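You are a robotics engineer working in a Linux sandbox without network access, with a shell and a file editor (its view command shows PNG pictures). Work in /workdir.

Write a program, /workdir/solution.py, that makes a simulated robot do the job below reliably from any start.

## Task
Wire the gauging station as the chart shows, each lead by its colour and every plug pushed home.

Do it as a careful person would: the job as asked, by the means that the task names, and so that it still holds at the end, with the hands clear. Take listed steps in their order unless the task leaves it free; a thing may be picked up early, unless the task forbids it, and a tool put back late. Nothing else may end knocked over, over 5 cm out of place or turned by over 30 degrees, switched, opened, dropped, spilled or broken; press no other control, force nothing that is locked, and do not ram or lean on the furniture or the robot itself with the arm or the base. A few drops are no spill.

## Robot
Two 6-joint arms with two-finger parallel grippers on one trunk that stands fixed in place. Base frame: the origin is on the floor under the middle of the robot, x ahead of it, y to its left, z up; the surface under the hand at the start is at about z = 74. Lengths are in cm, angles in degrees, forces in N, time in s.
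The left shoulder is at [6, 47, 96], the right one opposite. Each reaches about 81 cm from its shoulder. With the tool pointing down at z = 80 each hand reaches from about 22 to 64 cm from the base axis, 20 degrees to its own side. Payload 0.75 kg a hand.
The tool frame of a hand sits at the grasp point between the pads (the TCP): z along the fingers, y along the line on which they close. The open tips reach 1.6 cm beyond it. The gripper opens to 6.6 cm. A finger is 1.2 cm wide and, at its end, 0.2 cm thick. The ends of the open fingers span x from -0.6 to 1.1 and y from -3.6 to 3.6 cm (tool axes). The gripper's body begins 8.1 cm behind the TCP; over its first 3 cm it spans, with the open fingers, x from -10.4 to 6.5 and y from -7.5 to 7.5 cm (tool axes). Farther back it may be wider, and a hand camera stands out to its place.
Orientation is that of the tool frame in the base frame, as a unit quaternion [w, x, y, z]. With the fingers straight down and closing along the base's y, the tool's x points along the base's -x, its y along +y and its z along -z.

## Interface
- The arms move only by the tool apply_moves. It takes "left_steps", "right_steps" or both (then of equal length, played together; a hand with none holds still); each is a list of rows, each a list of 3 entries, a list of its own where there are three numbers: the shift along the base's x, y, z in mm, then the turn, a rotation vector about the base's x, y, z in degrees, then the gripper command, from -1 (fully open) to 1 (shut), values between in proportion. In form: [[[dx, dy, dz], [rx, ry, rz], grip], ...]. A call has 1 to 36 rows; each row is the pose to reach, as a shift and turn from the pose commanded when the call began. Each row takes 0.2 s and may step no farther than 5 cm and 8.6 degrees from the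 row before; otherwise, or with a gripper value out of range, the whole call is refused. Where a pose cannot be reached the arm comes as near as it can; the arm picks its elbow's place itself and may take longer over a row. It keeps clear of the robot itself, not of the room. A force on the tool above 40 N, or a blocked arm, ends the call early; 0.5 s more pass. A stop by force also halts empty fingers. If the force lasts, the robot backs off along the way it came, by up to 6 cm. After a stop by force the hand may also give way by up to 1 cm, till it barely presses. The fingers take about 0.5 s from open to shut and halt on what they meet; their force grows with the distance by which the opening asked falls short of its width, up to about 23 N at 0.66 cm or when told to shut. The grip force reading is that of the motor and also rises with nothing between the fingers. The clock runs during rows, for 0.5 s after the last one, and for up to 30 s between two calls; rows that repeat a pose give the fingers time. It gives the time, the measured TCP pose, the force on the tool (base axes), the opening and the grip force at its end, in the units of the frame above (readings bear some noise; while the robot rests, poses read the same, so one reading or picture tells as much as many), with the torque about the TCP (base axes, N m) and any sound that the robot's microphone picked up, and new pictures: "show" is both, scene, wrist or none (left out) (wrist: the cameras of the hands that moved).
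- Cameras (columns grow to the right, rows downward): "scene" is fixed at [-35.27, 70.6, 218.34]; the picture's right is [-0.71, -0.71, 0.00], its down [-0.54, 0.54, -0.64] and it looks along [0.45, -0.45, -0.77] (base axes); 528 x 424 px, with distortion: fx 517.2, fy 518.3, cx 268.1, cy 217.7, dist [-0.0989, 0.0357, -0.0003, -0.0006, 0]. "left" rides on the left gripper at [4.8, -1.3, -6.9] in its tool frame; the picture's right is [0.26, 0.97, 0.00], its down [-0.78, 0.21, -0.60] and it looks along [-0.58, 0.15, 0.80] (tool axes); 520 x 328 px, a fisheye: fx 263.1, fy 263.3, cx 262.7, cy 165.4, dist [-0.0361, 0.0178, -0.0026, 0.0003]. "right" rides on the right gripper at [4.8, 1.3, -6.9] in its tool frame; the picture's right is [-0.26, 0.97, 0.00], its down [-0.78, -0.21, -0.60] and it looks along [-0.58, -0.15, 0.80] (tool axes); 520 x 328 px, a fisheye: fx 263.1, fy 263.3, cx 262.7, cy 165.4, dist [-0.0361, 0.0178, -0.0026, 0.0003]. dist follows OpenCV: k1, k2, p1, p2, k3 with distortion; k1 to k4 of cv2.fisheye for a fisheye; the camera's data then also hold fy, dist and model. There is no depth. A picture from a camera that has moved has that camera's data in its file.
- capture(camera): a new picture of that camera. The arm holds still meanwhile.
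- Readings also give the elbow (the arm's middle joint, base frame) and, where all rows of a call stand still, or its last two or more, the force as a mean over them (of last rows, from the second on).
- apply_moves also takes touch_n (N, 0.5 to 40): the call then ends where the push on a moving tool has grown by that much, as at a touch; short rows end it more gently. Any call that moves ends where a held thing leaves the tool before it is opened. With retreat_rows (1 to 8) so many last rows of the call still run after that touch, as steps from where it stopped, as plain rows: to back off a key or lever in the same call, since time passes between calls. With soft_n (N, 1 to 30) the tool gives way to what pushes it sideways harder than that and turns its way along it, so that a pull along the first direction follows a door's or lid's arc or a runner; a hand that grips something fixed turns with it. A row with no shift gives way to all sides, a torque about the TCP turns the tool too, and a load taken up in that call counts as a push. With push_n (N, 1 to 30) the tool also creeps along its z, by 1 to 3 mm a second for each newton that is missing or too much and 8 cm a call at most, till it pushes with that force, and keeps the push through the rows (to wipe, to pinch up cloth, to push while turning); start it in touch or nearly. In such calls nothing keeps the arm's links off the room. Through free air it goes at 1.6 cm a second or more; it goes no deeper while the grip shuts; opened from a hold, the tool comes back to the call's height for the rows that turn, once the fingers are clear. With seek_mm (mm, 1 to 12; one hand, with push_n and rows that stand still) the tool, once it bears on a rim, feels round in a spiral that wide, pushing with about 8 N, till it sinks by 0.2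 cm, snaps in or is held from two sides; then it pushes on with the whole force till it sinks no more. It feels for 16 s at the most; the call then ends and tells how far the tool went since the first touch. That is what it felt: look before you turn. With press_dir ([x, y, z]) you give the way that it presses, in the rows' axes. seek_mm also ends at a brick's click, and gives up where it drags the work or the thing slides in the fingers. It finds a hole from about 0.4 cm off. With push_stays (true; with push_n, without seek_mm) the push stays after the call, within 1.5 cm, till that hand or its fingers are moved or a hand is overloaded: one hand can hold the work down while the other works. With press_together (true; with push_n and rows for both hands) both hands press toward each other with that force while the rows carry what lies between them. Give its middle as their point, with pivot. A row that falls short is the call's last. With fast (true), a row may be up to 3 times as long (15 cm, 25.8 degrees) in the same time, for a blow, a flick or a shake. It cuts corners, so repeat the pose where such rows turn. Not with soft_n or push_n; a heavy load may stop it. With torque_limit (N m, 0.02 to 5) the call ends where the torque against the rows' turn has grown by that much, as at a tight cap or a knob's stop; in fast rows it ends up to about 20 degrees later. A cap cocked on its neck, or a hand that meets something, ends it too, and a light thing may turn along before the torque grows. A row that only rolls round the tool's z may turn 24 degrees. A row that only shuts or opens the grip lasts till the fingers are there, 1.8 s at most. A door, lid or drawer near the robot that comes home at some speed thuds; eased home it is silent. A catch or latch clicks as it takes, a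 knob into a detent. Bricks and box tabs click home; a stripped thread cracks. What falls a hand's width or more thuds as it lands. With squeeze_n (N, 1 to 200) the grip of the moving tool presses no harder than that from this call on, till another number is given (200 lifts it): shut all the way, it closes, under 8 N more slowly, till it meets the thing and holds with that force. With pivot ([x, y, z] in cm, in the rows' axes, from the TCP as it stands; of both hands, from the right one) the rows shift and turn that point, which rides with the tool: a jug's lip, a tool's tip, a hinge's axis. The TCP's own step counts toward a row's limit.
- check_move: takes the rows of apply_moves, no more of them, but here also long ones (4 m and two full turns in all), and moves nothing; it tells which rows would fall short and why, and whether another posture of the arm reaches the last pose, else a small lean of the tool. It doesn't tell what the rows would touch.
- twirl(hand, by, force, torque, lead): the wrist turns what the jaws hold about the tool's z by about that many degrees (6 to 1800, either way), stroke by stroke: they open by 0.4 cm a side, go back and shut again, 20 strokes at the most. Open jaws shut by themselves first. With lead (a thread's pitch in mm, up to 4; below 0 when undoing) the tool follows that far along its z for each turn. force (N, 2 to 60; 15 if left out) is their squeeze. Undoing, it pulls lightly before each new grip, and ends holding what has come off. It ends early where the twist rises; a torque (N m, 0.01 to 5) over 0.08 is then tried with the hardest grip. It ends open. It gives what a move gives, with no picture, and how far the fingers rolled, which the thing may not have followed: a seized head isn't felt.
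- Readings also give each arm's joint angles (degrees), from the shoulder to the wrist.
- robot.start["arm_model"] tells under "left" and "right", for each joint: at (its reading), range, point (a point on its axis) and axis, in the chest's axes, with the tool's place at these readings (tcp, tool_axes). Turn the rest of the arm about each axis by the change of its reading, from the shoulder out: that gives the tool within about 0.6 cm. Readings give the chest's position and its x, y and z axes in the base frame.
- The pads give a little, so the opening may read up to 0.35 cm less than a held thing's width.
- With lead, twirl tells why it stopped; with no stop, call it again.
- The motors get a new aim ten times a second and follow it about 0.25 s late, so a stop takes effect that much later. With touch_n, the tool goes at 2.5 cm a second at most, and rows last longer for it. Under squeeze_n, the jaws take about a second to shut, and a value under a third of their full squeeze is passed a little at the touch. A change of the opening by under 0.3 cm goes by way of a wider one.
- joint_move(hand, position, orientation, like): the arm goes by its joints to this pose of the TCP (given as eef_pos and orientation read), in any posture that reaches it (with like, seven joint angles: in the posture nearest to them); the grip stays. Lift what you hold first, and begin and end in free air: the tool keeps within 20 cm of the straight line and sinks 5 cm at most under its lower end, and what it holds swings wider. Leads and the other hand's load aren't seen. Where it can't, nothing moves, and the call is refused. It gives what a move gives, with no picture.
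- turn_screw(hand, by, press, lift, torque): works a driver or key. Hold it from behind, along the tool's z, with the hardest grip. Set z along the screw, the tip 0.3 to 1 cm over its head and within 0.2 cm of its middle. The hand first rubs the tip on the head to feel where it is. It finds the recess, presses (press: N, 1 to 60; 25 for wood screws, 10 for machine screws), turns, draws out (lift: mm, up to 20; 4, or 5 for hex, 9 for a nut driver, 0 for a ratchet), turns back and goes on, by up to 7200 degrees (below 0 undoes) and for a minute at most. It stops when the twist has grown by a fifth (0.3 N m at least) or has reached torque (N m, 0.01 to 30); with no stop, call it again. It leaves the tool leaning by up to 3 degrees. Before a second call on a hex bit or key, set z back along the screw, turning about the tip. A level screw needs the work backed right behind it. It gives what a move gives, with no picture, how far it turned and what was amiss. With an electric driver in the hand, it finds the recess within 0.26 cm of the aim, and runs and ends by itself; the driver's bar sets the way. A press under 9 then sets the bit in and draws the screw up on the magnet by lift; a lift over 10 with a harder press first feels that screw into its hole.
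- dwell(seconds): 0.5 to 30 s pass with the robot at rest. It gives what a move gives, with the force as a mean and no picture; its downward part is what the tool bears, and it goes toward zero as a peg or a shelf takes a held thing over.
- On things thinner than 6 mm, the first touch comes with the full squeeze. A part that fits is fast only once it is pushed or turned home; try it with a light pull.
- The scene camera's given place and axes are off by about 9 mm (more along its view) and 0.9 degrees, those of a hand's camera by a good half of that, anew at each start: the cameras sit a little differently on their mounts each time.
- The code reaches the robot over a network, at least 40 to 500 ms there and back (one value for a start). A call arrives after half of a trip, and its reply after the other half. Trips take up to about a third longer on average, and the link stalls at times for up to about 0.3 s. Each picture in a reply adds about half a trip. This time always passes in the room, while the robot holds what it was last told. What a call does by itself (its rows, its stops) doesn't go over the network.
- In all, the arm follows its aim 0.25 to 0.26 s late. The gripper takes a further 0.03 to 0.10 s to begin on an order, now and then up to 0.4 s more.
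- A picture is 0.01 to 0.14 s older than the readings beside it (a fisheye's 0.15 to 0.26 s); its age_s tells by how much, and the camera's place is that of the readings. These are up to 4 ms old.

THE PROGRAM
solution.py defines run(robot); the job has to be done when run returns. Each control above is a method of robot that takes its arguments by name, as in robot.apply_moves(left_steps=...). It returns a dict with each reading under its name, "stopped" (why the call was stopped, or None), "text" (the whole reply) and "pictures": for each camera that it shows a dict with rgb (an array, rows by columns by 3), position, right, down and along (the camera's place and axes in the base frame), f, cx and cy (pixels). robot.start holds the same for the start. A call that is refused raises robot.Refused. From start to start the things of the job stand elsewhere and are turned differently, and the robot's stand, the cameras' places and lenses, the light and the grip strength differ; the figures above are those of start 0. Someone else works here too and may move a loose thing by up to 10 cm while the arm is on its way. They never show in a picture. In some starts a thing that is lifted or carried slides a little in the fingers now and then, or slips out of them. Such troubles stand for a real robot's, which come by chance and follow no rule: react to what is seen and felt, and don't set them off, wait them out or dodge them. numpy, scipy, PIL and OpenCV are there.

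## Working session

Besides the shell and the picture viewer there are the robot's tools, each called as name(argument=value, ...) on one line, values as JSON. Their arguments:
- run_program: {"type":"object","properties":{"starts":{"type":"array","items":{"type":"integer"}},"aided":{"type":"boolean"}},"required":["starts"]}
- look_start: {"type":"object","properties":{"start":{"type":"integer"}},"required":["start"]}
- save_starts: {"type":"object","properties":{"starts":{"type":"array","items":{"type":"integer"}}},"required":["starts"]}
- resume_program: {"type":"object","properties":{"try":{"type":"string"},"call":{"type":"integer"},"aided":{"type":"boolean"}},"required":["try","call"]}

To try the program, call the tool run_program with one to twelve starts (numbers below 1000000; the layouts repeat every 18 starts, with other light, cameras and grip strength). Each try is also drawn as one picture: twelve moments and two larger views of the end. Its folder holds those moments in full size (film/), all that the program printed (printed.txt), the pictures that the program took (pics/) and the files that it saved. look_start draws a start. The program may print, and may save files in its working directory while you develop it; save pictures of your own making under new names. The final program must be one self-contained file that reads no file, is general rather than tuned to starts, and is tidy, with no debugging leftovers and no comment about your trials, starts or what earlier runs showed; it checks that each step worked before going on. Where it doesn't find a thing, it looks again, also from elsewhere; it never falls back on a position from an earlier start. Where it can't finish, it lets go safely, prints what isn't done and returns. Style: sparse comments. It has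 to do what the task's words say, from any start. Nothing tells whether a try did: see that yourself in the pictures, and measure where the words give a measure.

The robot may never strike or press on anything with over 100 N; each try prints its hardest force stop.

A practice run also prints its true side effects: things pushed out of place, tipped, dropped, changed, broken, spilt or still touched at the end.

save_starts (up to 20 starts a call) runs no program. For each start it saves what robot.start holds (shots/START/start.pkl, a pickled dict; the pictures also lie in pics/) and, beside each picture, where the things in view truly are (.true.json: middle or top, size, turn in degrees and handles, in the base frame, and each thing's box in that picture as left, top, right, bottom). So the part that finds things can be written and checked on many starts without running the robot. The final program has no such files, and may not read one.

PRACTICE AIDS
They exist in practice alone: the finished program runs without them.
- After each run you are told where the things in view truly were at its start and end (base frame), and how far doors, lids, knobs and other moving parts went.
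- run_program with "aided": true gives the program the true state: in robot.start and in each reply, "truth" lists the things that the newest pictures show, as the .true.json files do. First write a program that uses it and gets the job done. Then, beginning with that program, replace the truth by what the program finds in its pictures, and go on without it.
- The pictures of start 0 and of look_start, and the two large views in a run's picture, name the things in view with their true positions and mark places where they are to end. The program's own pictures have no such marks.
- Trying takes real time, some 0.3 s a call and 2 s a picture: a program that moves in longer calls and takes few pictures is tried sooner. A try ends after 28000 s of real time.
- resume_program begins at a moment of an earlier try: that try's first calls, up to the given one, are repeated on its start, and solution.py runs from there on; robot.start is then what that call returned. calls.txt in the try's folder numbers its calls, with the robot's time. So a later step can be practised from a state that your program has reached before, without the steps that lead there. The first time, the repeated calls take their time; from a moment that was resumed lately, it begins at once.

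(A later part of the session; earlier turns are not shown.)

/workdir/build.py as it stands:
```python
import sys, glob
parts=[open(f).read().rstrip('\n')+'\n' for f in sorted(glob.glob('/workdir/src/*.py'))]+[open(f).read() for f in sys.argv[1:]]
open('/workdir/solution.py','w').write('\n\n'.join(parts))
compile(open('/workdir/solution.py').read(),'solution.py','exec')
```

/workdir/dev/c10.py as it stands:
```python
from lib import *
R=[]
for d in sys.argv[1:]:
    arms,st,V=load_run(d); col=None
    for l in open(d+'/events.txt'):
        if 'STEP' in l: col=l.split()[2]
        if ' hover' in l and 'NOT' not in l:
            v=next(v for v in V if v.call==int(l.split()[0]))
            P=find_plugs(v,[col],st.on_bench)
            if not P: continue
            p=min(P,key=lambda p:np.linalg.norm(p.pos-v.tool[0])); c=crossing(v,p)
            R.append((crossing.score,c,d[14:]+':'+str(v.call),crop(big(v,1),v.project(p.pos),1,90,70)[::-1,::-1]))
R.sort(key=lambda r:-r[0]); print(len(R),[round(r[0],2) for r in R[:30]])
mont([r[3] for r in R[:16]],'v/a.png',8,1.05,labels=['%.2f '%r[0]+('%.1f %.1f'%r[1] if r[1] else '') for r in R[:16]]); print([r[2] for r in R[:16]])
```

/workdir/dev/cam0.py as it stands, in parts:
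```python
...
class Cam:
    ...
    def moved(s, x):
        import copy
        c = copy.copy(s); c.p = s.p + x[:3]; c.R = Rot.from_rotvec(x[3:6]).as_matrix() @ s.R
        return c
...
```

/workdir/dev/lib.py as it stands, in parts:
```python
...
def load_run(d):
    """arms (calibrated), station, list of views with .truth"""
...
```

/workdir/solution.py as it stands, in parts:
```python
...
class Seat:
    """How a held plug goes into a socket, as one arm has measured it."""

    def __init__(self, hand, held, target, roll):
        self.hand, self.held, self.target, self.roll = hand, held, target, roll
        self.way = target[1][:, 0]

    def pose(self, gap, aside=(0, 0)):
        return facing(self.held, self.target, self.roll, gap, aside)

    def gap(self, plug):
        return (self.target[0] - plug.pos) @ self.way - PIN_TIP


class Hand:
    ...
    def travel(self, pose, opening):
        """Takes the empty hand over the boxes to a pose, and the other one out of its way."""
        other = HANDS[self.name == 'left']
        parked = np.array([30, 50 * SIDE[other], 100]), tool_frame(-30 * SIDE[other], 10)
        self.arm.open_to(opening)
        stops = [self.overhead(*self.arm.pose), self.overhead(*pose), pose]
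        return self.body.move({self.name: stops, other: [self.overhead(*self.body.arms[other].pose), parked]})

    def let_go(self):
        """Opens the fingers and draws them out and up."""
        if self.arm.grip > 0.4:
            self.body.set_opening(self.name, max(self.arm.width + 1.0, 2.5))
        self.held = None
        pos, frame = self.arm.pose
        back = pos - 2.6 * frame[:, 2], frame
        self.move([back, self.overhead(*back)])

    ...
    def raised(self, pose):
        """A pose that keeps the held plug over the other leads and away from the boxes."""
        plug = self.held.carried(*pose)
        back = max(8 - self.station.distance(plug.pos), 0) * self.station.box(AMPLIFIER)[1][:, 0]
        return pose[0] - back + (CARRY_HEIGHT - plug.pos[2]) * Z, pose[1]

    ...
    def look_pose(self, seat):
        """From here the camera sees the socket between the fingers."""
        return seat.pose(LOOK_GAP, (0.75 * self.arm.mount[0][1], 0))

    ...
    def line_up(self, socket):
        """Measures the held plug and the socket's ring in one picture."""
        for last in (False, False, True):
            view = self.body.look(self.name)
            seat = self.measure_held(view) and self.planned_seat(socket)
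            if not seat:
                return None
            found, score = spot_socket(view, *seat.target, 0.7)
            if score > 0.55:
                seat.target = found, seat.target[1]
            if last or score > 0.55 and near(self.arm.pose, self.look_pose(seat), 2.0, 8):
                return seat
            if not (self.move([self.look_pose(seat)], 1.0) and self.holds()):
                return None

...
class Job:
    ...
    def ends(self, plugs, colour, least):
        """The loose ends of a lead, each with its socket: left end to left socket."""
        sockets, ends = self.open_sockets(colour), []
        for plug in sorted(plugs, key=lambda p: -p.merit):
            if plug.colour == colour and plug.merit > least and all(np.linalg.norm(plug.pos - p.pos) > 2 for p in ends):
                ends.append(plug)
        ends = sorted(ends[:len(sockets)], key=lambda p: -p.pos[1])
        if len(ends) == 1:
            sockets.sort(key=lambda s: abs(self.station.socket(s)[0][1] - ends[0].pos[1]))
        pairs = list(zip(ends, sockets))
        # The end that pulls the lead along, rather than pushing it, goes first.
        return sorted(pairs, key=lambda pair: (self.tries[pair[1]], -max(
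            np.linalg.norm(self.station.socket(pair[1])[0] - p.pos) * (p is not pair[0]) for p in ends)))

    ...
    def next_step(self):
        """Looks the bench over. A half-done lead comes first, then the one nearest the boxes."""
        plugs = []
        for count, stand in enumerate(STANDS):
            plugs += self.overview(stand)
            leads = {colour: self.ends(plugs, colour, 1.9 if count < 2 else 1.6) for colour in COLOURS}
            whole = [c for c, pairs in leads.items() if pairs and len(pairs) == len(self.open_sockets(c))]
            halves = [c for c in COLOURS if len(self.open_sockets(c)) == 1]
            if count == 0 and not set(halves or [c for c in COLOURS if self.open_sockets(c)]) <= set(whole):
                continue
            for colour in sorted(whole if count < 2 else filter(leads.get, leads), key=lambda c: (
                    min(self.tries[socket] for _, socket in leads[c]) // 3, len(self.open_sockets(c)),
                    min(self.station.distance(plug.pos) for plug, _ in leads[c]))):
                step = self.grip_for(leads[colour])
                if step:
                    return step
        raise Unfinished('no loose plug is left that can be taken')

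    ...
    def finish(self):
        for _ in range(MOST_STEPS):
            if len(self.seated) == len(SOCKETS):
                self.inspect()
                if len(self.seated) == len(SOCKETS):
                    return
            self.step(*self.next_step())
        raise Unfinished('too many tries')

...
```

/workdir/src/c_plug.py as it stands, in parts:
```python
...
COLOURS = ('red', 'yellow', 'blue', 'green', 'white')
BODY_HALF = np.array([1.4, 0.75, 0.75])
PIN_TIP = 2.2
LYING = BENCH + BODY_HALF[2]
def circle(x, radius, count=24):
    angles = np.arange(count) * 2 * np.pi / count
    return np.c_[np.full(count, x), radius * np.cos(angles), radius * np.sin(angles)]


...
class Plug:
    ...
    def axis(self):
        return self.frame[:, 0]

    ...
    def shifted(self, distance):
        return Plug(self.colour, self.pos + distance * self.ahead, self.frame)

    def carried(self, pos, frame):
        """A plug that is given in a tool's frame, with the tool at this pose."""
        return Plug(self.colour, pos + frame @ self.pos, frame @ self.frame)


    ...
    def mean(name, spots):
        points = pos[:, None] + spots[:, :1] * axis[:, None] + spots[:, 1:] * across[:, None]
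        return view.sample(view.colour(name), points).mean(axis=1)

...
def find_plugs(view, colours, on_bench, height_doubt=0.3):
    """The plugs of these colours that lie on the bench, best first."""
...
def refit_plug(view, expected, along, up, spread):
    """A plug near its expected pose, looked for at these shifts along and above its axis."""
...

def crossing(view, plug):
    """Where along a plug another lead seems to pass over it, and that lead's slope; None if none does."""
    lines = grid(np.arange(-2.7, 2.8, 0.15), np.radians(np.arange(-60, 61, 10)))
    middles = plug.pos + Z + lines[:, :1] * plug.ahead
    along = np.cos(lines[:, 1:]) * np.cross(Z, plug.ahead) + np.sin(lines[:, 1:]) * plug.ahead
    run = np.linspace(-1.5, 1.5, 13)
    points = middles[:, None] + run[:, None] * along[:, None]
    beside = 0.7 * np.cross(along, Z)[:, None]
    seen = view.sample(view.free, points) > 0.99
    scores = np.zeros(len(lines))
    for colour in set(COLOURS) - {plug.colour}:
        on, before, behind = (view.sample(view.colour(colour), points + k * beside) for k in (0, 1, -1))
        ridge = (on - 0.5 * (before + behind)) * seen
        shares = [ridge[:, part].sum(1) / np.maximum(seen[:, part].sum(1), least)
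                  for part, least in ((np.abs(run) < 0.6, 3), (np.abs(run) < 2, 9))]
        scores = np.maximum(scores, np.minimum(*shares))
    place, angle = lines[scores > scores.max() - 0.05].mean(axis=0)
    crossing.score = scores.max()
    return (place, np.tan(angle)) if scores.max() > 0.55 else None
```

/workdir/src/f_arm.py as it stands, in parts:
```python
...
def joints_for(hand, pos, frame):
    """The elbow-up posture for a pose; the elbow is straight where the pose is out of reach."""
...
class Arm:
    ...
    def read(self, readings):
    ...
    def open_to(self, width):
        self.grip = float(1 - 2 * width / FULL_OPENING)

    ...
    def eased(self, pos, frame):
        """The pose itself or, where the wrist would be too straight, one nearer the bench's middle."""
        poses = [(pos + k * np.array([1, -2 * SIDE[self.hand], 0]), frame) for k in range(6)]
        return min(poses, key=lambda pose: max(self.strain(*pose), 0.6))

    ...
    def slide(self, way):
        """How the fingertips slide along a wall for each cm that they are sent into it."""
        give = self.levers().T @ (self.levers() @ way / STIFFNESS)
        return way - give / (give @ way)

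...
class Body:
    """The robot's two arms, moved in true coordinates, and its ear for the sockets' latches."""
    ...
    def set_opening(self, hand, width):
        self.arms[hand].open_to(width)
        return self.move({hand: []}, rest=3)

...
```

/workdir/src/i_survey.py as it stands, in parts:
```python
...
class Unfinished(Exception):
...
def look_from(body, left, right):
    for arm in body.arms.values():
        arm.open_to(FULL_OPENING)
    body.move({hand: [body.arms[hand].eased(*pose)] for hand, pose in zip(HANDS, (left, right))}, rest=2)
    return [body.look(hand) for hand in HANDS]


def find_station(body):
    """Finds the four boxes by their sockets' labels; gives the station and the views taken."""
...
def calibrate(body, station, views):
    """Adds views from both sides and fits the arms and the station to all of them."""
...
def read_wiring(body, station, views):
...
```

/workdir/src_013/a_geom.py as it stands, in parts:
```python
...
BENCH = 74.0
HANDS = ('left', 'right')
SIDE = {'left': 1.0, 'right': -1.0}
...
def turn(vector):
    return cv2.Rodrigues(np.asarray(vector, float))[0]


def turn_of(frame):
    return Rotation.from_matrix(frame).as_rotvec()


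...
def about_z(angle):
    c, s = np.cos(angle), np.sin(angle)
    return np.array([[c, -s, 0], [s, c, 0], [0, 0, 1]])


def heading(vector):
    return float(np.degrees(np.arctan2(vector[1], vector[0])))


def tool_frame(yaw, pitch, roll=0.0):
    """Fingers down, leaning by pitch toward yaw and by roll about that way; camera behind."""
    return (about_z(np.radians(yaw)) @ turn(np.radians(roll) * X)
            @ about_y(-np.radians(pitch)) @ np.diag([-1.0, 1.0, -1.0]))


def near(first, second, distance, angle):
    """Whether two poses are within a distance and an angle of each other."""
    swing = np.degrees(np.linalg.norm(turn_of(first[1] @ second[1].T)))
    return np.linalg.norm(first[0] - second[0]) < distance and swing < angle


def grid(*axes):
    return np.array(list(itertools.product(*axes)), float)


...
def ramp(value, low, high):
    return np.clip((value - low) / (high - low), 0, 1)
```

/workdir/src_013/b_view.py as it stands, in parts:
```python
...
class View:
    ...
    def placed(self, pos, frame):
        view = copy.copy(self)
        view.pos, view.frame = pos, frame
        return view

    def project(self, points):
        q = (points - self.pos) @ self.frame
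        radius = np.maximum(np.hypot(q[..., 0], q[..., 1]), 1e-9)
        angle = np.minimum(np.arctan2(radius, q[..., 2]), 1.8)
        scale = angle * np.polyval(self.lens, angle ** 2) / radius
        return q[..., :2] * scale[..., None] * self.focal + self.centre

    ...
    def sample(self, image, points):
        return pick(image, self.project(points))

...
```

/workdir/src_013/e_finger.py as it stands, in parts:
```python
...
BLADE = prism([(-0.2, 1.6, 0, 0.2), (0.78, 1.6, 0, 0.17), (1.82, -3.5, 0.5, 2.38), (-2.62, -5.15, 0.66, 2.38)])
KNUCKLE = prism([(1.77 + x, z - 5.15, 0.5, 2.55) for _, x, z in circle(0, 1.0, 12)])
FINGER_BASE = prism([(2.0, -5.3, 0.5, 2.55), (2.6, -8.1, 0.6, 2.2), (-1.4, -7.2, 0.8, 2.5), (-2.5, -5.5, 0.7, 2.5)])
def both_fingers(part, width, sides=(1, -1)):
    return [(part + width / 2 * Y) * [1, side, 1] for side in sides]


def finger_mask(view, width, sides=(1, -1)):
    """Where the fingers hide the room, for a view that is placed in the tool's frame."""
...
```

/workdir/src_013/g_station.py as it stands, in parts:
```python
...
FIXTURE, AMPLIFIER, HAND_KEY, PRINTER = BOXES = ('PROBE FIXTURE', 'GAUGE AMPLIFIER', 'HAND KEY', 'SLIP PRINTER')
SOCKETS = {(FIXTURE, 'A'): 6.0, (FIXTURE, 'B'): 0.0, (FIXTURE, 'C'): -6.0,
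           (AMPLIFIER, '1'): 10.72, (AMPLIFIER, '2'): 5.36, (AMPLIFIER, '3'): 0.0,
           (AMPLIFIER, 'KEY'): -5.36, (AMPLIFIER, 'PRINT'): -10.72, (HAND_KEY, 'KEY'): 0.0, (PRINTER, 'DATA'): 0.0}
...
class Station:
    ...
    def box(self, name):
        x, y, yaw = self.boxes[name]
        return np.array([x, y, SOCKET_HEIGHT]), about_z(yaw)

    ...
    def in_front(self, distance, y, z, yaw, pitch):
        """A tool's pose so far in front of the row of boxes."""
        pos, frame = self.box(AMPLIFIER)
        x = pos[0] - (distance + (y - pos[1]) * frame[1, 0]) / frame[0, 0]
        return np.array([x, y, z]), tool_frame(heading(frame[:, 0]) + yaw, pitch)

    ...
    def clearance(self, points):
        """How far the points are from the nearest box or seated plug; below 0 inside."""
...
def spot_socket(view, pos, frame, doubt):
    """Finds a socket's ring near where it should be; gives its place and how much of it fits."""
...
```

```bash
cd /workdir && python3 - <<'EOF'
import re
p='src/c_plug.py'; s=open(p).read()
a=s.index('def crossing(view, plug):')
s=s[:a]+'''def crossing(view, plug):
    """The stretch of a plug's axis beside which another lead seems to pass over it, or None."""
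    lines = grid(np.arange(-2.7, 2.8, 0.15), np.radians(np.arange(-70, 71, 10)))
    middles = plug.pos + Z + lines[:, :1] * plug.ahead
    along = np.cos(lines[:, 1:]) * np.cross(Z, plug.ahead) + np.sin(lines[:, 1:]) * plug.ahead
    run = np.linspace(-1.5, 1.5, 13)
    points = middles[:, None] + run[:, None] * along[:, None]
    beside = 0.7 * np.cross(along, Z)[:, None]
    seen = view.sample(view.free, points) > 0.99
    scores = np.zeros(len(lines))
    for colour in set(COLOURS) - {plug.colour}:
        on, before, behind = (view.sample(view.colour(colour), points + k * beside) for k in (0, 1, -1))
        ridge = (on - 0.5 * (before + behind)) * seen
        shares = [ridge[:, part].sum(1) / np.maximum(seen[:, part].sum(1), least)
                  for part, least in ((np.abs(run) < 0.6, 3), (np.abs(run) < 2, 9))]
        telling = lines[:, 0] < 0.7 if colour == 'white' else 1
        scores = np.maximum(scores, np.minimum(*shares) * telling)
    place, angle = lines[scores > scores.max() - 0.05].mean(axis=0)
    crossing.score = scores.max()
    return place + 1.4 * abs(np.tan(angle)) * np.array([-1, 1]) if scores.max() > 0.55 else None
'''
open(p,'w').write(s)
EOF
sed -i "s/('%.1f %.1f'%r\[1\] if r\[1\] else '')/('%.1f %.1f'%tuple(r[1]) if r[1] is not None else '')/" dev/c10.py
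cat > src/j_plan.py <<'EOF'
# Choosing a grip. Slack is 0 while planning and 1 once a plan is under way.

PAD = np.array([0.3, 0.0, 1.2])
HOME = -1.0
CARRY_HEIGHT, TRAVEL_HEIGHT = BENCH + 7.3, BENCH + 16.5
OPENING = 2.7


@functools.lru_cache(None)
def hand_points(width):
    """Points over the gripper and the wrist, in the tool's frame."""
    blade = np.concatenate([np.linspace(BLADE[a], BLADE[b], 7) for a, b in ((1, 6), (0, 7), (0, 3), (5, 6), (6, 7))])
    rail = grid(np.linspace(-3, 3, 5), np.linspace(-7.6, 7.6, 13), (-7.2, -8.7, -10.2))
    bracket = grid(np.linspace(-11.2, -4, 6), np.linspace(-2.6, 2.6, 4), (-9.3, -13.5))
    camera = grid((4.5, 6.8), np.linspace(-3.4, 3.4, 5), (-6.3, -8.5, -11))
    wrist = np.concatenate([circle(z, 4.5, 12)[:, ::-1] for z in (-12, -15, -18, -21, -24)])
    return np.concatenate([*both_fingers(np.r_[blade, KNUCKLE, FINGER_BASE], width), rail, bracket, camera, wrist])


def room_at(station, pos, frame, width):
    points = pos + hand_points(width) @ frame.T
    return station.clearance(points[station.distance(points) < 7]).min(initial=2.5)


def pose_cost(arm, station, poses, width, slack):
    """How awkward these tool poses are; infinite where one is out of reach or too near a box."""
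    strain = max(arm.strain(*pose) for pose in poses)
    room = min(room_at(station, *pose, width) for pose in poses) if strain < 1 + 0.12 * slack else 0
    return 2 * strain ** 2 + 2 * max(1.3 - room, 0) ** 2 if room > 0.45 - 0.3 * slack else np.inf


class Grip:
    """A way to take a plug: the tool is turned from it by skew, leans back by pitch and sideways by roll."""

    def __init__(self, hand, pitch, roll, skew=0, shift=-0.3):
        self.hand, self.pitch, self.roll, self.skew, self.shift = hand, pitch, roll, skew, shift
        self.askew = abs((skew + 90) % 180 - 90)
        self.opening, self.tip_height = OPENING + self.askew / 40, 0.35

    def pose(self, plug, raised=0.0):
        yaw = heading(plug.axis) + self.skew
        frame = tool_frame(yaw, self.pitch, self.roll)
        up = -tool_frame(yaw, 0, self.roll)[:, 2]
        lowest = ((grid((-0.2, 0.78), (-0.9, 0.9), (1.6,)) - PAD) @ frame[2]).min()
        rise = (self.tip_height - BODY_HALF[2] - lowest) / up[2]
        return plug.pos + self.shift * plug.axis + (rise + raised) * up - frame @ PAD, frame

    def hover(self, plug):
        pos, frame = self.pose(plug, 2.0)
        return pos - 2.6 * frame[:, 2], frame

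    def held(self, plug):
        """The plug as it should lie in the shut fingers, in the tool's frame."""
        pos, frame = self.pose(plug)
        lying = tool_frame(180 * (self.skew > 90), self.pitch).T
        return Plug(plug.colour, (plug.pos - pos) @ frame * [1, 0, 1], lying)

    def cost(self, arm, station, plug, slack=0):
        poses = [self.pose(plug), self.pose(plug, 2.0), self.hover(plug)]
        return (0.6 * (self.roll / 20) ** 2 + (self.askew / 25) ** 2 + self.shift ** 2
                + pose_cost(arm, station, poses, self.opening, slack))


def holding(held, pos, frame):
    """The tool's pose that puts a held plug at this pose."""
    tool = frame @ held.frame.T
    return pos - tool @ held.pos, tool


def facing(held, socket_pose, roll, gap, aside=(0, 0)):
    """The tool's pose that leaves this gap between a held plug's pin and a socket."""
    pos, frame = socket_pose
    return holding(held, pos + frame @ np.r_[-PIN_TIP - gap, aside], frame @ turn(np.radians(roll) * X))


def best_insertion(arm, station, held, socket, slack=0):
    """The cost and the roll about the pin of the easiest way into a socket."""
    def cost(roll):
        poses = [facing(held, station.socket(socket), roll, gap) for gap in (HOME, 4)]
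        if arm.strain(*facing(held, station.socket(socket), roll, HOME - 0.8)) > 1 + 0.12 * slack:
            return np.inf
        return 0.5 * (roll / 20) ** 2 + pose_cost(arm, station, poses, OPENING, slack)

    return min((cost(roll), roll) for roll in range(-24, 25, 6))


def short_turn(arm, first, second):
    """Whether the wrist can go from one pose to another by the smaller turn."""
    poses = [(first[0] + s * (second[0] - first[0]), turn(s * turn_of(second[1] @ first[1].T)) @ first[1])
             for s in np.linspace(0, 1, 5)]
    return np.abs(np.diff([joints_for(arm.hand, *pose)[5] for pose in poses])).max() < np.pi


def cheapest(options):
    cost, choice = min(options, key=lambda option: option[0], default=(np.inf, None))
    return (cost, choice) if np.isfinite(cost) else (np.inf, None)


def direct_grip(arms, station, plug, socket):
    """The cost and the grip of the easiest way to bring a plug straight into a socket."""
    options = []
    for (hand, arm), pitch in itertools.product(arms.items(), (20, 24, 28, 32)):
        grips = [Grip(hand, pitch, roll) for roll in range(-28, 29, 7)]
        cost, grip = cheapest((grip.cost(arm, station, plug), grip) for grip in grips)
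        if grip:
            held = grip.held(plug)
            more, roll = best_insertion(arm, station, held, socket)
            if short_turn(arm, grip.pose(plug), facing(held, station.socket(socket), roll, 4)):
                options.append((cost + more + 0.5 * ((pitch - 27) / 8) ** 2, grip))
    return cheapest(options)


def any_grip(arms, station, plug):
    """The easiest grip that lifts a plug at all."""
    for shift in (-0.3, -0.9):
        grips = [Grip(hand, pitch, roll, skew + behind, shift) for hand in arms for pitch in (12, 26, 40)
                 for roll in range(-28, 29, 14) for skew in range(-40, 41, 20) for behind in (0, 180)]
        grip = cheapest((grip.cost(arms[grip.hand], station, plug), grip) for grip in grips)[1]
        if grip:
            return grip
    return None


def resting_pose(arms, station, arm, held, socket):
    """The tool's pose that lays a held plug down where it is easy to take again."""
    plug, goal = held.carried(*arm.pose), station.socket(socket)[0]
    ties = [seat.target[0] for seat in station.seated.values() if seat.held.colour == held.colour]
    spots = []
    for distance, aside, swing in grid((9, 13, 17, 21), (0, 4, 8), (0, -30, 30, -60, 60, -90, 90)):
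        y = plug.pos[1] + np.copysign(aside, goal[1] - plug.pos[1])
        spot = Plug(plug.colour, station.in_front(distance, y, LYING + 0.15, 0, 0)[0],
                    about_z(np.radians(heading(plug.axis) + swing)))
        pose = holding(held, spot.pos, spot.frame)
        stretch = sum(np.linalg.norm(spot.pos - tie) > max(np.linalg.norm(plug.pos - tie), np.linalg.norm(goal - tie) + 5)
                      for tie in ties)
        effort = ((swing / 50) ** 2 + (np.linalg.norm((spot.pos - plug.pos)[:2]) / 8) ** 2 + 3 * (spot.pos[0] < 31)
                  + 20 * stretch + 5 * (not short_turn(arm, arm.pose, pose)))
        spots.append((effort + pose_cost(arm, station, [pose], OPENING, 0), spot, pose))
    options = []
    for effort, spot, pose in sorted(spots, key=lambda entry: entry[0]):
        if effort >= cheapest(options)[0]:
            break
        options.append((effort + min(direct_grip(arms, station, spot, socket)[0], 8), pose))
    return cheapest(options)[1]


def cover(station, sockets, plug):
    """How much a lead that hangs between two sockets is likely to be in the way of a loose plug."""
    (first, frame), (second, _) = map(station.socket, sockets)
    middle, half = (first + second) / 2, np.linalg.norm(first - second) / 2
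    angles = np.linspace(0, np.pi, 30)
    place = ((plug.pos - middle) @ frame)[:2]
    distance = np.linalg.norm(np.c_[-3 - 11 * np.sin(angles), half * np.cos(angles)] - place, axis=1).min()
    return 1 - ramp(distance, 2, 5) + 0.4 * (np.linalg.norm(place / [14, half]) < 1)
EOF
cat > src/k_hand.py <<'EOF'
# Handling one plug

HELD_WIDTH = (1.2, 1.62)
LOOK_GAP = 3.8
AIMS = np.array([(0, 0), (0.15, 0.15), (-0.15, -0.15), (0.15, -0.15), (-0.15, 0.15)])


class Seat:
    """How a held plug goes into a socket, as one arm has measured it."""

    def __init__(self, hand, held, target, roll):
        self.hand, self.held, self.target, self.roll = hand, held, target, roll
        self.way = target[1][:, 0]

    def pose(self, gap, aside=(0, 0)):
        return facing(self.held, self.target, self.roll, gap, aside)


class Hand:
    def __init__(self, name, body, station):
        self.name, self.body, self.station, self.arm = name, body, station, body.arms[name]
        self.held = None

    def move(self, poses, stride=2.0):
        return self.body.move({self.name: poses}, stride)

    def overhead(self, pos, frame):
        return np.append(pos[:2], max(pos[2], TRAVEL_HEIGHT)), frame

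    def travel(self, pose, opening):
        """Takes the empty hand over the boxes to a pose, and the other one out of its way."""
        other = HANDS[self.name == 'left']
        parked = np.array([30, 50 * SIDE[other], 100]), tool_frame(-30 * SIDE[other], 10)
        self.arm.open_to(opening)
        stops = [self.overhead(*self.arm.pose), self.overhead(*pose), pose]
        return self.body.move({self.name: stops, other: [self.overhead(*self.body.arms[other].pose), parked]})

    def let_go(self):
        """Opens the fingers and draws them out and up."""
        if self.arm.grip > 0.4:
            self.body.set_opening(self.name, max(self.arm.width + 1.0, OPENING))
        self.held = None
        pos, frame = self.arm.pose
        back = pos - 2.6 * frame[:, 2], frame
        self.move([back, self.overhead(*back)])

    def holds(self):
        return self.held is not None and self.arm.width > 1.0

    def within_reach(self, grip, plug, shifts):
        """The plug's place, moved along its axis by the first of these shifts that the hand can follow."""
        spots = [plug.shifted(shift) for shift in shifts]
        return next((spot for spot in spots if np.isfinite(grip.cost(self.arm, self.station, spot, 1))), plug)

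    def land(self, plug, grip, crossed):
        """Lowers the fingers round a plug; clear of a lead that crosses it, which they then shove aside."""
        shifts = []
        if crossed is not None:
            behind, ahead = min(crossed[0] - 0.9, 0), max(crossed[1] + 2.3, 0)
            shifts = sorted((s for s in (max(behind, -4.2), ahead) if s < 4), key=lambda s: max(-s, 1.3 * s))
        spot = self.within_reach(grip, plug, shifts)
        down = self.move([grip.pose(spot, 2.0)], 1.2) and self.move([grip.pose(spot)], 0.6)
        if down and spot is not plug:
            down = self.move([grip.pose(plug)], 0.6)
        return down and self.arm.pose[0][2] - grip.pose(plug)[0][2] < 0.6

    def take(self, plug, grip):
        """Shuts the fingers on a plug, higher up if they catch a lead too, and draws it out from under the leads."""
        self.body.set_opening(self.name, 0)
        if HELD_WIDTH[1] < self.arm.width < 2.5:
            self.body.set_opening(self.name, self.arm.width + 0.5)
            grip.tip_height += 0.35
            self.move([grip.pose(plug, 0.8), grip.pose(plug)], 0.6)
            self.body.set_opening(self.name, 0)
        if HELD_WIDTH[0] < self.arm.width < HELD_WIDTH[1] + 0.15:
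            self.held = grip.held(plug)
            spot = self.within_reach(grip, plug, (-4, -2))
            self.move([grip.pose(plug, 0.4), grip.pose(spot, 0.6), grip.pose(spot, 2.6)], 1.0)
        return self.holds()

    def raised(self, pose):
        """A pose that keeps the held plug over the other leads and away from the boxes."""
        plug = self.held.carried(*pose)
        back = max(8 - self.station.distance(plug.pos), 0) * self.station.box(AMPLIFIER)[1][:, 0]
        return pose[0] - back + (CARRY_HEIGHT - plug.pos[2]) * Z, pose[1]

    def carry(self, pose):
        return self.move([self.raised(self.arm.pose), self.raised(pose), pose]) and self.holds()

    def put_down(self):
        pos, frame = self.arm.pose
        self.move([(pos + (LYING + 0.15 - self.held.carried(pos, frame).pos[2]) * Z, frame)], 0.6)

    def lay_aside(self, socket):
        pose = resting_pose(self.body.arms, self.station, self.arm, self.held, socket)
        if pose:
            self.carry((pose[0] + 1.2 * Z, pose[1]))
        if self.holds():
            self.put_down()

    def look_pose(self, seat):
        """From here the camera sees the socket between the fingers."""
        return seat.pose(LOOK_GAP, (0.75 * self.arm.mount[0][1], 0))

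    def planned_seat(self, socket):
        """How the plug can go into the socket as it is held, or None."""
        cost, roll = best_insertion(self.arm, self.station, self.held, socket, 1)
        seat = Seat(self.name, self.held, self.station.socket(socket), roll)
        firm = (PAD - self.held.pos) @ self.held.frame[:, 2] < 0.75 and self.held.axis[0] < 0
        return seat if firm and np.isfinite(cost) and short_turn(self.arm, self.arm.pose, seat.pose(LOOK_GAP)) else None

    def measure_held(self, view):
        view = view.placed(*self.arm.mount)
        view.free = view.round * (1 - finger_mask(view, self.arm.width, (np.sign(self.arm.mount[0][1]),)))
        plug = refit_plug(view, self.held, np.arange(-1.2, 1.3, 0.15), np.arange(-0.6, 0.5, 0.15),
                          (0.4, 0.03, 0.25, 0.02, 0.15, 0.04))
        if plug.score > 0.5:
            self.held = plug
        return plug.score > 0.5

    def line_up(self, socket):
        """Measures the held plug and the socket's ring in one picture."""
        for last in (False, False, True):
            view = self.body.look(self.name)
            seat = self.measure_held(view) and self.planned_seat(socket)
            if not seat:
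                return None
            found, score = spot_socket(view, *seat.target, 0.7)
            if score > 0.55:
                # The ring's size and the survey tell the range about equally well.
                sight = found - view.pos
                seat.target = found + 0.5 * sight * ((seat.target[0] - found) @ seat.way) / (sight @ seat.way), seat.target[1]
            if last or score > 0.55 and near(self.arm.pose, self.look_pose(seat), 2.0, 8):
                return seat
            if not (self.move([self.look_pose(seat)], 1.0) and self.holds()):
                return None

    def pin(self, seat):
        """Where the tip of the held plug's pin is, in the socket's frame."""
        plug = self.held.carried(*self.arm.pose)
        return (plug.pos + PIN_TIP * plug.axis - seat.target[0]) @ seat.target[1]

    def enter(self, seat, aim):
        """Sets the pin into the hole; False if it slides off over the socket's face."""
        aside = aim - 0.15 * (self.arm.slide(seat.way) @ seat.target[1])[1:]
        if not all(self.move([seat.pose(gap, aside)], 0.6) and self.holds() for gap in (2.6, 1.7, 1.1, 0.6, 0.25)):
            return False
        self.body.push(self.name, [seat.pose(0.1, aside), seat.pose(-0.45, aside)], 1.5 * seat.way)
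        return np.linalg.norm(self.pin(seat)[1:]) < 0.5

    def push(self, seat, farthest, force):
        pos, frame = self.arm.pose
        advance = np.clip(-HOME - self.pin(seat)[0], 0, farthest)
        self.body.push(self.name, [(pos + advance * seat.way, frame)], force * seat.way)

    def push_home(self, seat):
        """Pushes harder step by step; True once the latch has snapped."""
        latched = self.body.latched
        for farthest, force in ((0.45, 6), (1, 12), (1, 18)):
            self.push(seat, farthest, force)
            snapped = self.body.latched > latched
            if not self.holds() or (force > 6 if snapped else self.pin(seat)[0] < 0.35):
                break
        return snapped

    def draw_out(self, seat):
        pos, frame = self.arm.pose
        self.move([(pos - 2.5 * seat.way, frame), self.look_pose(seat)], 0.6)

    def insert(self, socket):
        """Brings the held plug into a socket; gives its seat if the plug stays there."""
        seat = self.planned_seat(socket)
        if not (seat and self.carry(self.look_pose(seat))):
            return None
        for aim in AIMS:
            seat = self.line_up(socket)
            if not seat:
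                return None
            if self.enter(seat, aim) and (self.push_home(seat) or not self.holds()):
                return seat
            self.draw_out(seat)
            if not self.holds():
                return None
        return None

    def press_again(self, seat):
        """Takes a plug where it sits and pushes it; False if it is gone or does not go home."""
        held = Plug(seat.held.colour, PAD + 0.5 * seat.held.axis, seat.held.frame)
        pos, frame = facing(held, seat.target, seat.roll, HOME)
        if (self.travel((pos - 3.5 * frame[:, 2], frame), OPENING)
                and all(self.move([(pos - back * frame[:, 2], frame)], 0.8) for back in (1.4, 0))):
            self.body.set_opening(self.name, 0)
            self.held = held
            if not self.holds():
                return False
            self.push(seat, 0, 12)
        if self.holds() and self.body.latched < len(self.station.seated):
            self.measure_held(self.body.look(self.name))
            return self.pin(seat)[0] > -HOME - 0.35
        return True
EOF
cat > src/l_job.py <<'EOF'
# The job. A stand is the hands' distance from the boxes, spread, height, outward yaw and pitch.

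STANDS = ((28, 18, 100, -30, 20), (20, 32, 100, -90, 0), (21, 21, 108, 0, 3),
          (12, 12, 95, 0, 0), (12, 30, 95, 20, 0), (22, 10, 95, 60, 0), (22, 28, 95, -60, 0))
MOST_STEPS, MOST_TRIES = 45, 9


class Job:
    def __init__(self, body, station, wiring):
        self.body, self.station, self.seated = body, station, station.seated
        self.hands = {name: Hand(name, body, station) for name in HANDS}
        self.wiring = {colour: sorted(pair, key=lambda s: -station.socket(s)[0][1]) for colour, pair in wiring.items()}
        self.tries = dict.fromkeys(SOCKETS, 0)
        self.phantoms = []

    def open_sockets(self, colour):
        return [socket for socket in self.wiring[colour] if socket not in self.seated]

    def loose_plugs(self, view, colours):
        taken = [view.project(seat.held.carried(*seat.pose(HOME)).pos) for seat in self.seated.values()]
        return [plug for plug in find_plugs(view, colours, self.station.on_bench)
                if all(np.linalg.norm(view.project(plug.pos) - pixel) > 12 for pixel in taken)]

    def overview(self, stand):
        distance, spread, z, yaw, pitch = stand
        middle = self.station.box(AMPLIFIER)[0][1] + 2
        poses = [self.station.in_front(distance, middle + SIDE[hand] * spread, z, SIDE[hand] * yaw, pitch) for hand in HANDS]
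        views = look_from(self.body, *[(np.append(max(pos[0], 22), pos[1:]), frame) for pos, frame in poses])
        colours = [colour for colour in COLOURS if self.open_sockets(colour)]
        plugs = [plug for view in views for plug in self.loose_plugs(view, colours)]
        for plug in plugs:
            plug.merit -= 0.4 * sum(np.linalg.norm(plug.pos - pos) < 2 for pos in self.phantoms)
        return plugs

    def ends(self, plugs, colour, least):
        """The loose ends of a lead, each with its socket: left end to left socket."""
        sockets, ends = self.open_sockets(colour), []
        for plug in sorted(plugs, key=lambda p: -p.merit):
            if plug.colour == colour and plug.merit > least and all(np.linalg.norm(plug.pos - p.pos) > 2 for p in ends):
                ends.append(plug)
        ends = sorted(ends[:len(sockets)], key=lambda p: -p.pos[1])
        if len(ends) == 1:
            sockets.sort(key=lambda s: abs(self.station.socket(s)[0][1] - ends[0].pos[1]))
        pairs = list(zip(ends, sockets))
        # The end that pulls the lead along, rather than pushing it, goes first.
        return sorted(pairs, key=lambda pair: (self.tries[pair[1]], -max(
            np.linalg.norm(self.station.socket(pair[1])[0] - p.pos) * (p is not pair[0]) for p in ends)))

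    def order(self, leads):
        """A half-done lead first; then so that finished leads cover few loose plugs, the nearer ones first."""
        distance = {c: min(self.station.distance(plug.pos) for plug, _ in pairs) for c, pairs in leads.items()}
        harm = {(a, b): sum(cover(self.station, self.wiring[a], plug) for plug, _ in leads[b])
                + 0.25 * (distance[a] > distance[b]) for a, b in itertools.permutations(leads, 2)}
        best = min(itertools.permutations(leads), key=lambda order: sum(map(harm.get, itertools.combinations(order, 2))))
        return sorted(best, key=lambda c: (min(self.tries[s] for _, s in leads[c]) // 3, len(self.open_sockets(c))))

    def grip_for(self, pairs):
        pairs = [(plug, socket) for plug, socket in pairs if self.tries[socket] < MOST_TRIES]
        for direct, (plug, socket) in itertools.product((True, False), pairs):
            grip = (direct_grip(self.body.arms, self.station, plug, socket)[1] if direct
                    else any_grip(self.body.arms, self.station, plug))
            if grip:
                return plug, socket, grip
        return None

    def next_step(self):
        """Looks the bench over, from more places while something is missing; gives a plug, its socket and a grip."""
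        plugs = []
        for count, stand in enumerate(STANDS):
            plugs += self.overview(stand)
            leads = {colour: self.ends(plugs, colour, 1.9 if count < 2 else 1.6) for colour in COLOURS}
            whole = {c for c, pairs in leads.items() if pairs and len(pairs) == len(self.open_sockets(c))}
            halves = {c for c in COLOURS if len(self.open_sockets(c)) == 1}
            if count == 0 and not (halves or set(filter(self.open_sockets, COLOURS))) <= whole:
                continue
            for colour in self.order({c: pairs for c, pairs in leads.items() if pairs}):
                step = (colour in whole or count > 1) and self.grip_for(leads[colour])
                if step:
                    return step
        raise Unfinished('no loose plug is left that can be taken')

    def closer_look(self, view, plug):
        seen = [p for p in self.loose_plugs(view, [plug.colour])
                if np.linalg.norm(p.pos - plug.pos) < (12 if p.merit > 2.1 else 2.5)]
        if not seen:
            self.phantoms.append(plug.pos)
            return None
        plug = min(seen, key=lambda p: np.linalg.norm(p.pos - plug.pos))
        sight = plug.pos - view.pos
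        plug.pos = plug.pos + sight / sight[2] * 0.5 * max(LYING - plug.pos[2], -0.15)
        return plug

    def fetch(self, plug, socket, grip):
        """Picks a plug up, following it if it has moved; gives the hand that went for it."""
        for _ in range(4):
            hand = self.hands[grip.hand]
            hand.travel(grip.hover(plug), grip.opening)
            view = self.body.look(hand.name)
            plug = self.closer_look(view, plug)
            if not plug:
                break
            if not np.isfinite(grip.cost(hand.arm, self.station, plug, 1)):
                step = self.grip_for([(plug, socket)])
                if not step:
                    break
                grip = step[2]
            if grip.hand == hand.name and near(hand.arm.pose, grip.hover(plug), 2.0, 15):
                if hand.land(plug, grip, crossing(view, plug)):
                    hand.take(plug, grip)
                break
        return hand

    def step(self, plug, socket, grip):
        """Takes one plug to its socket or, if the grip does not allow that, to a better place on the bench."""
        tries = self.tries[socket]
        grip.shift += (0, -0.3, 0.3)[tries % 3]
        grip.opening -= 0.3 * (tries % 2)
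        hand = self.fetch(plug, socket, grip)
        self.tries[socket] += 1
        if hand.holds() and hand.arm.width > 1.56 and tries < 3:
            hand.put_down()
        elif hand.holds():
            seat = hand.insert(socket)
            if seat:
                self.seated[socket] = seat
            elif hand.holds():
                hand.lay_aside(socket)
        hand.let_go()

    def inspect(self):
        """Presses the seated plugs again: all at the end, else until one that was heard to let go is found."""
        for socket, seat in reversed(list(self.seated.items())):
            if self.body.latched >= len(self.seated) < len(SOCKETS):
                break
            hand = self.hands[seat.hand]
            if not hand.press_again(seat):
                del self.seated[socket]
                if hand.holds():
                    hand.draw_out(seat)
                    hand.lay_aside(socket)
            hand.let_go()
        self.body.latched = len(self.seated)

    def finish(self):
        for _ in range(MOST_STEPS):
            self.step(*self.next_step())
            self.inspect()
            if len(self.seated) == len(SOCKETS):
                return
        raise Unfinished('too many tries')

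    def clear_hands(self):
        for hand in self.hands.values():
            if hand.holds():
                hand.put_down()
            if hand.arm.pose[0][2] < TRAVEL_HEIGHT - 2 or hand.held:
                hand.let_go()
        look = [self.station.in_front(22, 25 * SIDE[name] - 5, 102, 0, 5) for name in HANDS]
        self.body.move({name: [self.body.arms[name].eased(*pose)] for name, pose in zip(HANDS, look)})
EOF
cat > src/m_run.py <<'EOF'
def survey(body, start):
    first = [body.arms[hand].view(start['pictures'][hand]) for hand in HANDS]
    station, views = find_station(body)
    calibrate(body, station, views + first)
    return station, read_wiring(body, station, views[:4])


def run(robot):
    body = Body(robot)
    try:
        job = Job(body, *survey(body, robot.start))
    except (Unfinished, robot.Refused) as trouble:
        print(f'Not done, no lead is plugged in: {trouble}')
        return
    try:
        job.finish()
    except (Unfinished, robot.Refused) as trouble:
        left = ', '.join(f'{colour} to {" ".join(socket)}' for colour in COLOURS for socket in job.open_sockets(colour))
        print(f'Not done ({trouble}): {left or "the last check"}')
    job.clear_hands()
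EOF
python3 dev/c10.py runs/013_start{0,5,10,13,15,17}
```

```text
81 [np.float64(1.0), np.float64(1.0), np.float64(1.0), np.float64(1.0), np.float64(1.0), np.float64(1.0), np.float64(1.0), np.float64(0.39), np.float64(0.38), np.float64(0.3), np.float64(0.27), np.float64(0.26), np.float64(0.24), np.float64(0.23), np.float64(0.2), np.float64(0.2), np.float64(0.2), np.float64(0.19), np.float64(0.14), np.float64(0.13), np.float64(0.12), np.float64(0.11), np.float64(0.1), np.float64(0.09), np.float64(0.09), np.float64(0.09), np.float64(0.07), np.float64(0.07), np.float64(0.03), np.float64(0.02)]
['0:81', '5:173', '10:138', '10:156', '10:221', '13:75', '15:96', '13:270', '0:21', '10:243', '0:104', '13:231', '0:129', '0:174', '5:229', '13:261']
```

View /workdir/v/a.png

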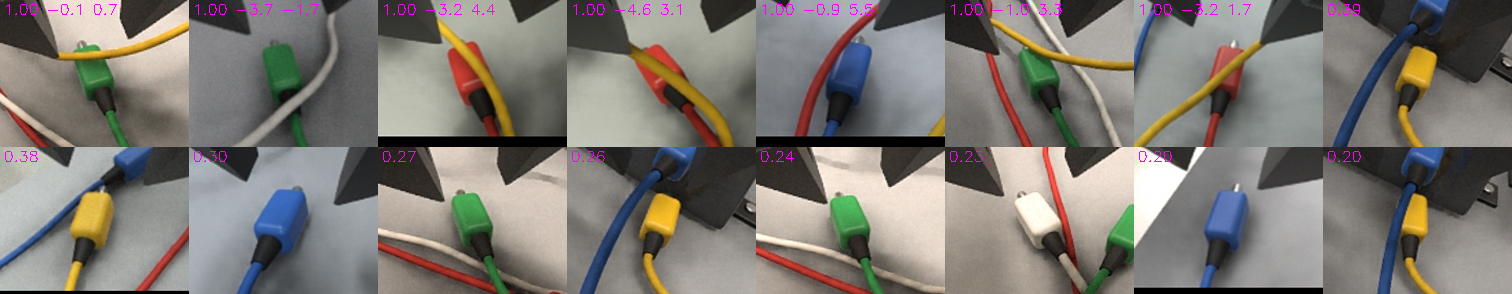

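```bash
cd /workdir && sed -i '/crossing.score = scores.max()/d' src/c_plug.py && cat > dev/hook3.py <<'EOF'
import pickle, time, traceback
np.set_printoptions(precision=2, suppress=True, linewidth=200)
LOG = []; EV = []
class Spy:
    def __init__(s, robot): s.r, s.start, s.Refused = robot, robot.start, robot.Refused; s.n = 0; s.last = robot.start; Spy.me = s
    def __getattr__(s, name):
        def call(**kw):
            r = getattr(s.r, name)(**kw); s.n += 1
            r2 = dict(r); r = dict(r); r.pop('truth', None)
            LOG.append((name, kw, r2)); s.last = r2
            if r.get('stopped'): note('STOP', r['stopped'][:110])
            if 'out of reach' in r['text']: note('REACH')
            for h in re.findall(r'^heard: (.*)', r['text'], re.MULTILINE): note('heard', h)
            return r
        return call
def note(*a): EV.append(f'{Spy.me.n:3d} ' + ' '.join(f'{x:.2f}' if isinstance(x, (float, np.floating)) else str(x) for x in a))
def wrap(cls, name, after=None, before=None):
    f = getattr(cls, name)
    def g(self, *a, **k):
        if before: before(self, *a, **k)
        r = f(self, *a, **k)
        if after: after(self, r, *a, **k)
        return r
    setattr(cls, name, g)
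def true_near(colour, est):
    T = [t for t in Spy.me.last.get('truth', []) if t['name'] == colour + ' plug']
    t = min(T, key=lambda t: np.linalg.norm(t['centre'] - est), default=None)
    return t and (t['centre'], t['tilt'])
def instrument():
    wrap(Job, '__init__', lambda j, r, b, st, w: pickle.dump((st.boxes, {h: (a.offsets, a.mount) for h, a in b.arms.items()}), open('cal.pkl', 'wb')))
    wrap(Job, 'step', before=lambda j, p, s, g: note('STEP', p.colour, s[1], p.pos, round(heading(p.axis)), f'm{p.merit:.1f}', g.hand, g.pitch, g.roll, g.skew, 'try', j.tries[s]))
    wrap(Job, 'overview', lambda j, r, st: note(' overview', STANDS.index(st), ' '.join(f'{p.colour[0]}{p.merit:.1f}' for p in r)))
    wrap(Job, 'closer_look', lambda j, r, v, p: note(' hover', *((r.pos - p.pos, round(heading(r.axis) - heading(p.axis)), r.score, r.merit) if r else ('NOT SEEN',))))
    wrap(Hand, 'land', lambda h, r, p, g, c: note(' land', 'ok' if r else 'FAILED', h.arm.pose[0] - g.pose(p)[0], 'cross', c))
    wrap(Hand, 'take', lambda h, r, p, g: note(' take', 'ok' if r else 'FAILED', 'w', h.arm.width, 'tip', g.tip_height))
    def mh(h, v): h.was = h.held
    wrap(Hand, 'measure_held', lambda h, r, v: note(' held', 'ok' if r else 'FAILED', (h.held.pos - h.was.pos) @ h.was.frame, np.degrees(turn_of(h.was.frame.T @ h.held.frame)).round(), h.held.score), mh)
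    wrap(Hand, 'line_up', lambda h, r, s: note(' ring', *((r.target[0] - h.station.socket(s)[0], 'roll', r.roll) if r else ('NO SEAT',))))
    def pushing(b, hand, stops, force):
        if len(stops) == 2: note(' front', Hand.now.pin(Hand.seat))
    def entering(h, s, a): Hand.now, Hand.seat = h, s
    wrap(Body, 'push', before=pushing)
    wrap(Hand, 'enter', lambda h, r, s, a: note(' enter', 'ok' if r else 'FAILED', h.pin(s), a), entering)
    wrap(Hand, 'push', lambda h, r, s, far, f: note(' push', f, h.pin(s), true_near(h.held.colour, s.target[0])))
    wrap(Hand, 'push_home', lambda h, r, s: note(' pushed', 'ok' if r else 'FAILED', h.pin(s), true_near(h.held.colour, s.target[0])))
    wrap(Hand, 'lay_aside', before=lambda h, s: note(' ASIDE'))
    wrap(Hand, 'put_down', lambda h, r: note(' DOWN', h.arm.pose[0]))
    wrap(Hand, 'press_again', lambda h, r, s: note(' again', s.held.colour, r, h.arm.width, h.body.latched, true_near(s.held.colour, s.target[0])), lambda h, s: note('PRESS'))
real_run = run
def run(robot):
    robot = Spy(robot); instrument(); t0 = time.process_time()
    try: real_run(robot)
    except Exception: print(traceback.format_exc()[-500:]); note(traceback.format_exc())
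    note('END', 't', Spy.me.last.get('t'), 'cpu', time.process_time() - t0)
    open('events.txt', 'w').write('\n'.join(EV) + '\n')
    pickle.dump((robot.start, LOG), open('log.pkl', 'wb'))
EOF
cat > dev/ev.py <<'EOF'
"""compact digest of events: one line per step; -q shows only eventful steps"""
import sys,re,glob
quiet='-q' in sys.argv
def vec(r,k=0): return [float(x) for x in re.findall(r'\[(.*?)\]',r)[k].split()]
def tru(r):
    t=re.search(r'\(\[([\d.]+),.*\], (\d+)',r)
    return f'[{t.group(1)},{t.group(2)}]' if t and (not t.group(1).endswith('.1') or abs(int(t.group(2))-90)>1) else ''
for d in [a for a in sys.argv[1:] if a!='-q']:
    L=open(d+'/events.txt').read().split('\n'); out=[['','']]
    for l in L:
        m=re.match(r'\s*(\d+) +(\w+) ?(.*)',l)
        if not m: continue
        n,k,r=m.groups(); add=''
        if k=='STEP':
            c,s,pos,h,me,hand,pi,ro,sk,t=re.match(r'(\w+) (\w+) \[(.*?)\] (-?\d+) m(\S+) (\w+) (\S+) (\S+) (\S+) try (\d+)',r).groups(); x,y,z=map(float,pos.split())
            out.append([f'{n} {c[0]}{s[:3]} ({x:.0f},{y:.0f},{h}) {hand[0]}{pi}/{ro}'+(f'/{sk}' if sk!='0' else ''),''])
        elif k=='PRESS':
            if not out[-1][0].endswith('PRESS'): out.append([f'{n} PRESS',''])
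        elif k=='land':
            if 'FAILED' in r: add+=' LANDFAIL'
            if 'None' not in r: add+=' x(%.1f,%.1f)'%tuple(vec(r,1))
        elif k=='take':
            w=re.search(r'w (\S+) tip (\S+)',r).groups()
            if abs(float(w[0])-1.4)>0.045 or w[1]!='0.35' or 'FAILED' in r: add=f' take{"FAIL" if "FAILED" in r else ""} w{w[0]}'+('^' if float(w[1])>0.5 else '')
        elif k=='hover':
            if 'NOT' in r: add=' NOTSEEN'
            elif max(map(abs,vec(r)))>1.5: add=' moved(%.0f,%.0f)'%tuple(vec(r)[:2])
        elif k=='held':
            if 'FAILED' in r: add=' HELDFAIL'
            else:
                v=vec(r)+vec(r,1)
                if abs(v[0])>.5 or abs(v[2])>.4 or abs(v[4])>6: add=f' h({v[0]:.1f},{v[2]:.1f},{v[4]:.0f})'
        elif k=='ring':
            if 'NO' in r: add=' NOSEAT'
        elif k=='front': front=vec(r)
        elif k=='enter':
            if 'FAILED' in r: add=' slid(%.2f,%.2f)'%tuple(vec(r)[1:])
        elif k=='push':
            if r.startswith('18'): add=' F18'
        elif k=='pushed':
            v=vec(r)
            if 'ok' not in r: add=f' MISS{v[0]:.1f}'+tru(r)
            elif abs(v[0]-1)>0.25 or tru(r): add=f' ok{v[0]:.1f}'+tru(r)
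        elif k=='heard':
            if r!='snap' or out[-1][0].endswith('PRESS'): add=' '+r.upper()
        elif k=='STOP': add=' !' if 'force on the tool' in r else ' STOP:'+r[25:70]
        elif k=='overview':
            if r[0]!='0': add=' o'+r[0]
        elif k=='again':
            p=r.split()
            if p[1]!='True' or abs(float(p[2])-1.42)>.1 or tru(r): add=f' {p[0][0]}:{p[1]},w{p[2]}'+tru(r)
        elif k=='END': end=f'{n} calls {r}'
        else: add=f' {k}'+('' if k in('DOWN','ASIDE') else ' '+r[:70])
        out[-1][1]+=add
    print('==',d,end,'steps',sum('(' in a for a,b in out)); print('\n'.join(a+b for a,b in out if b or (a and not quiet)))
EOF
python3 build.py dev/hook3.py && python3 -c "
import sys; sys.path.insert(0,'dev')
from lib import *
arms,st,V=load_run('runs/013_start17')
t=time.time()
p=Plug('red',np.array([40,17,LYING]),about_z(1.2)); c,g=direct_grip(arms,st,p,(FIXTURE,'B')); print(c,vars(g),time.time()-t)
t=time.time(); g=any_grip(arms,st,p); print(vars(g),time.time()-t)
print(cover(st,[(FIXTURE,'A'),(AMPLIFIER,'2')],p))
"
```

```text
0.5262900054294144 {'hand': 'left', 'pitch': 28, 'roll': 0, 'skew': 0, 'shift': -0.3, 'askew': 0, 'opening': 2.7, 'tip_height': 0.35} 0.08103680610656738
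{'hand': 'left', 'pitch': 12, 'roll': 0, 'skew': 0, 'shift': -0.3, 'askew': 0, 'opening': 2.7, 'tip_height': 0.35} 0.2104330062866211
0.4
```

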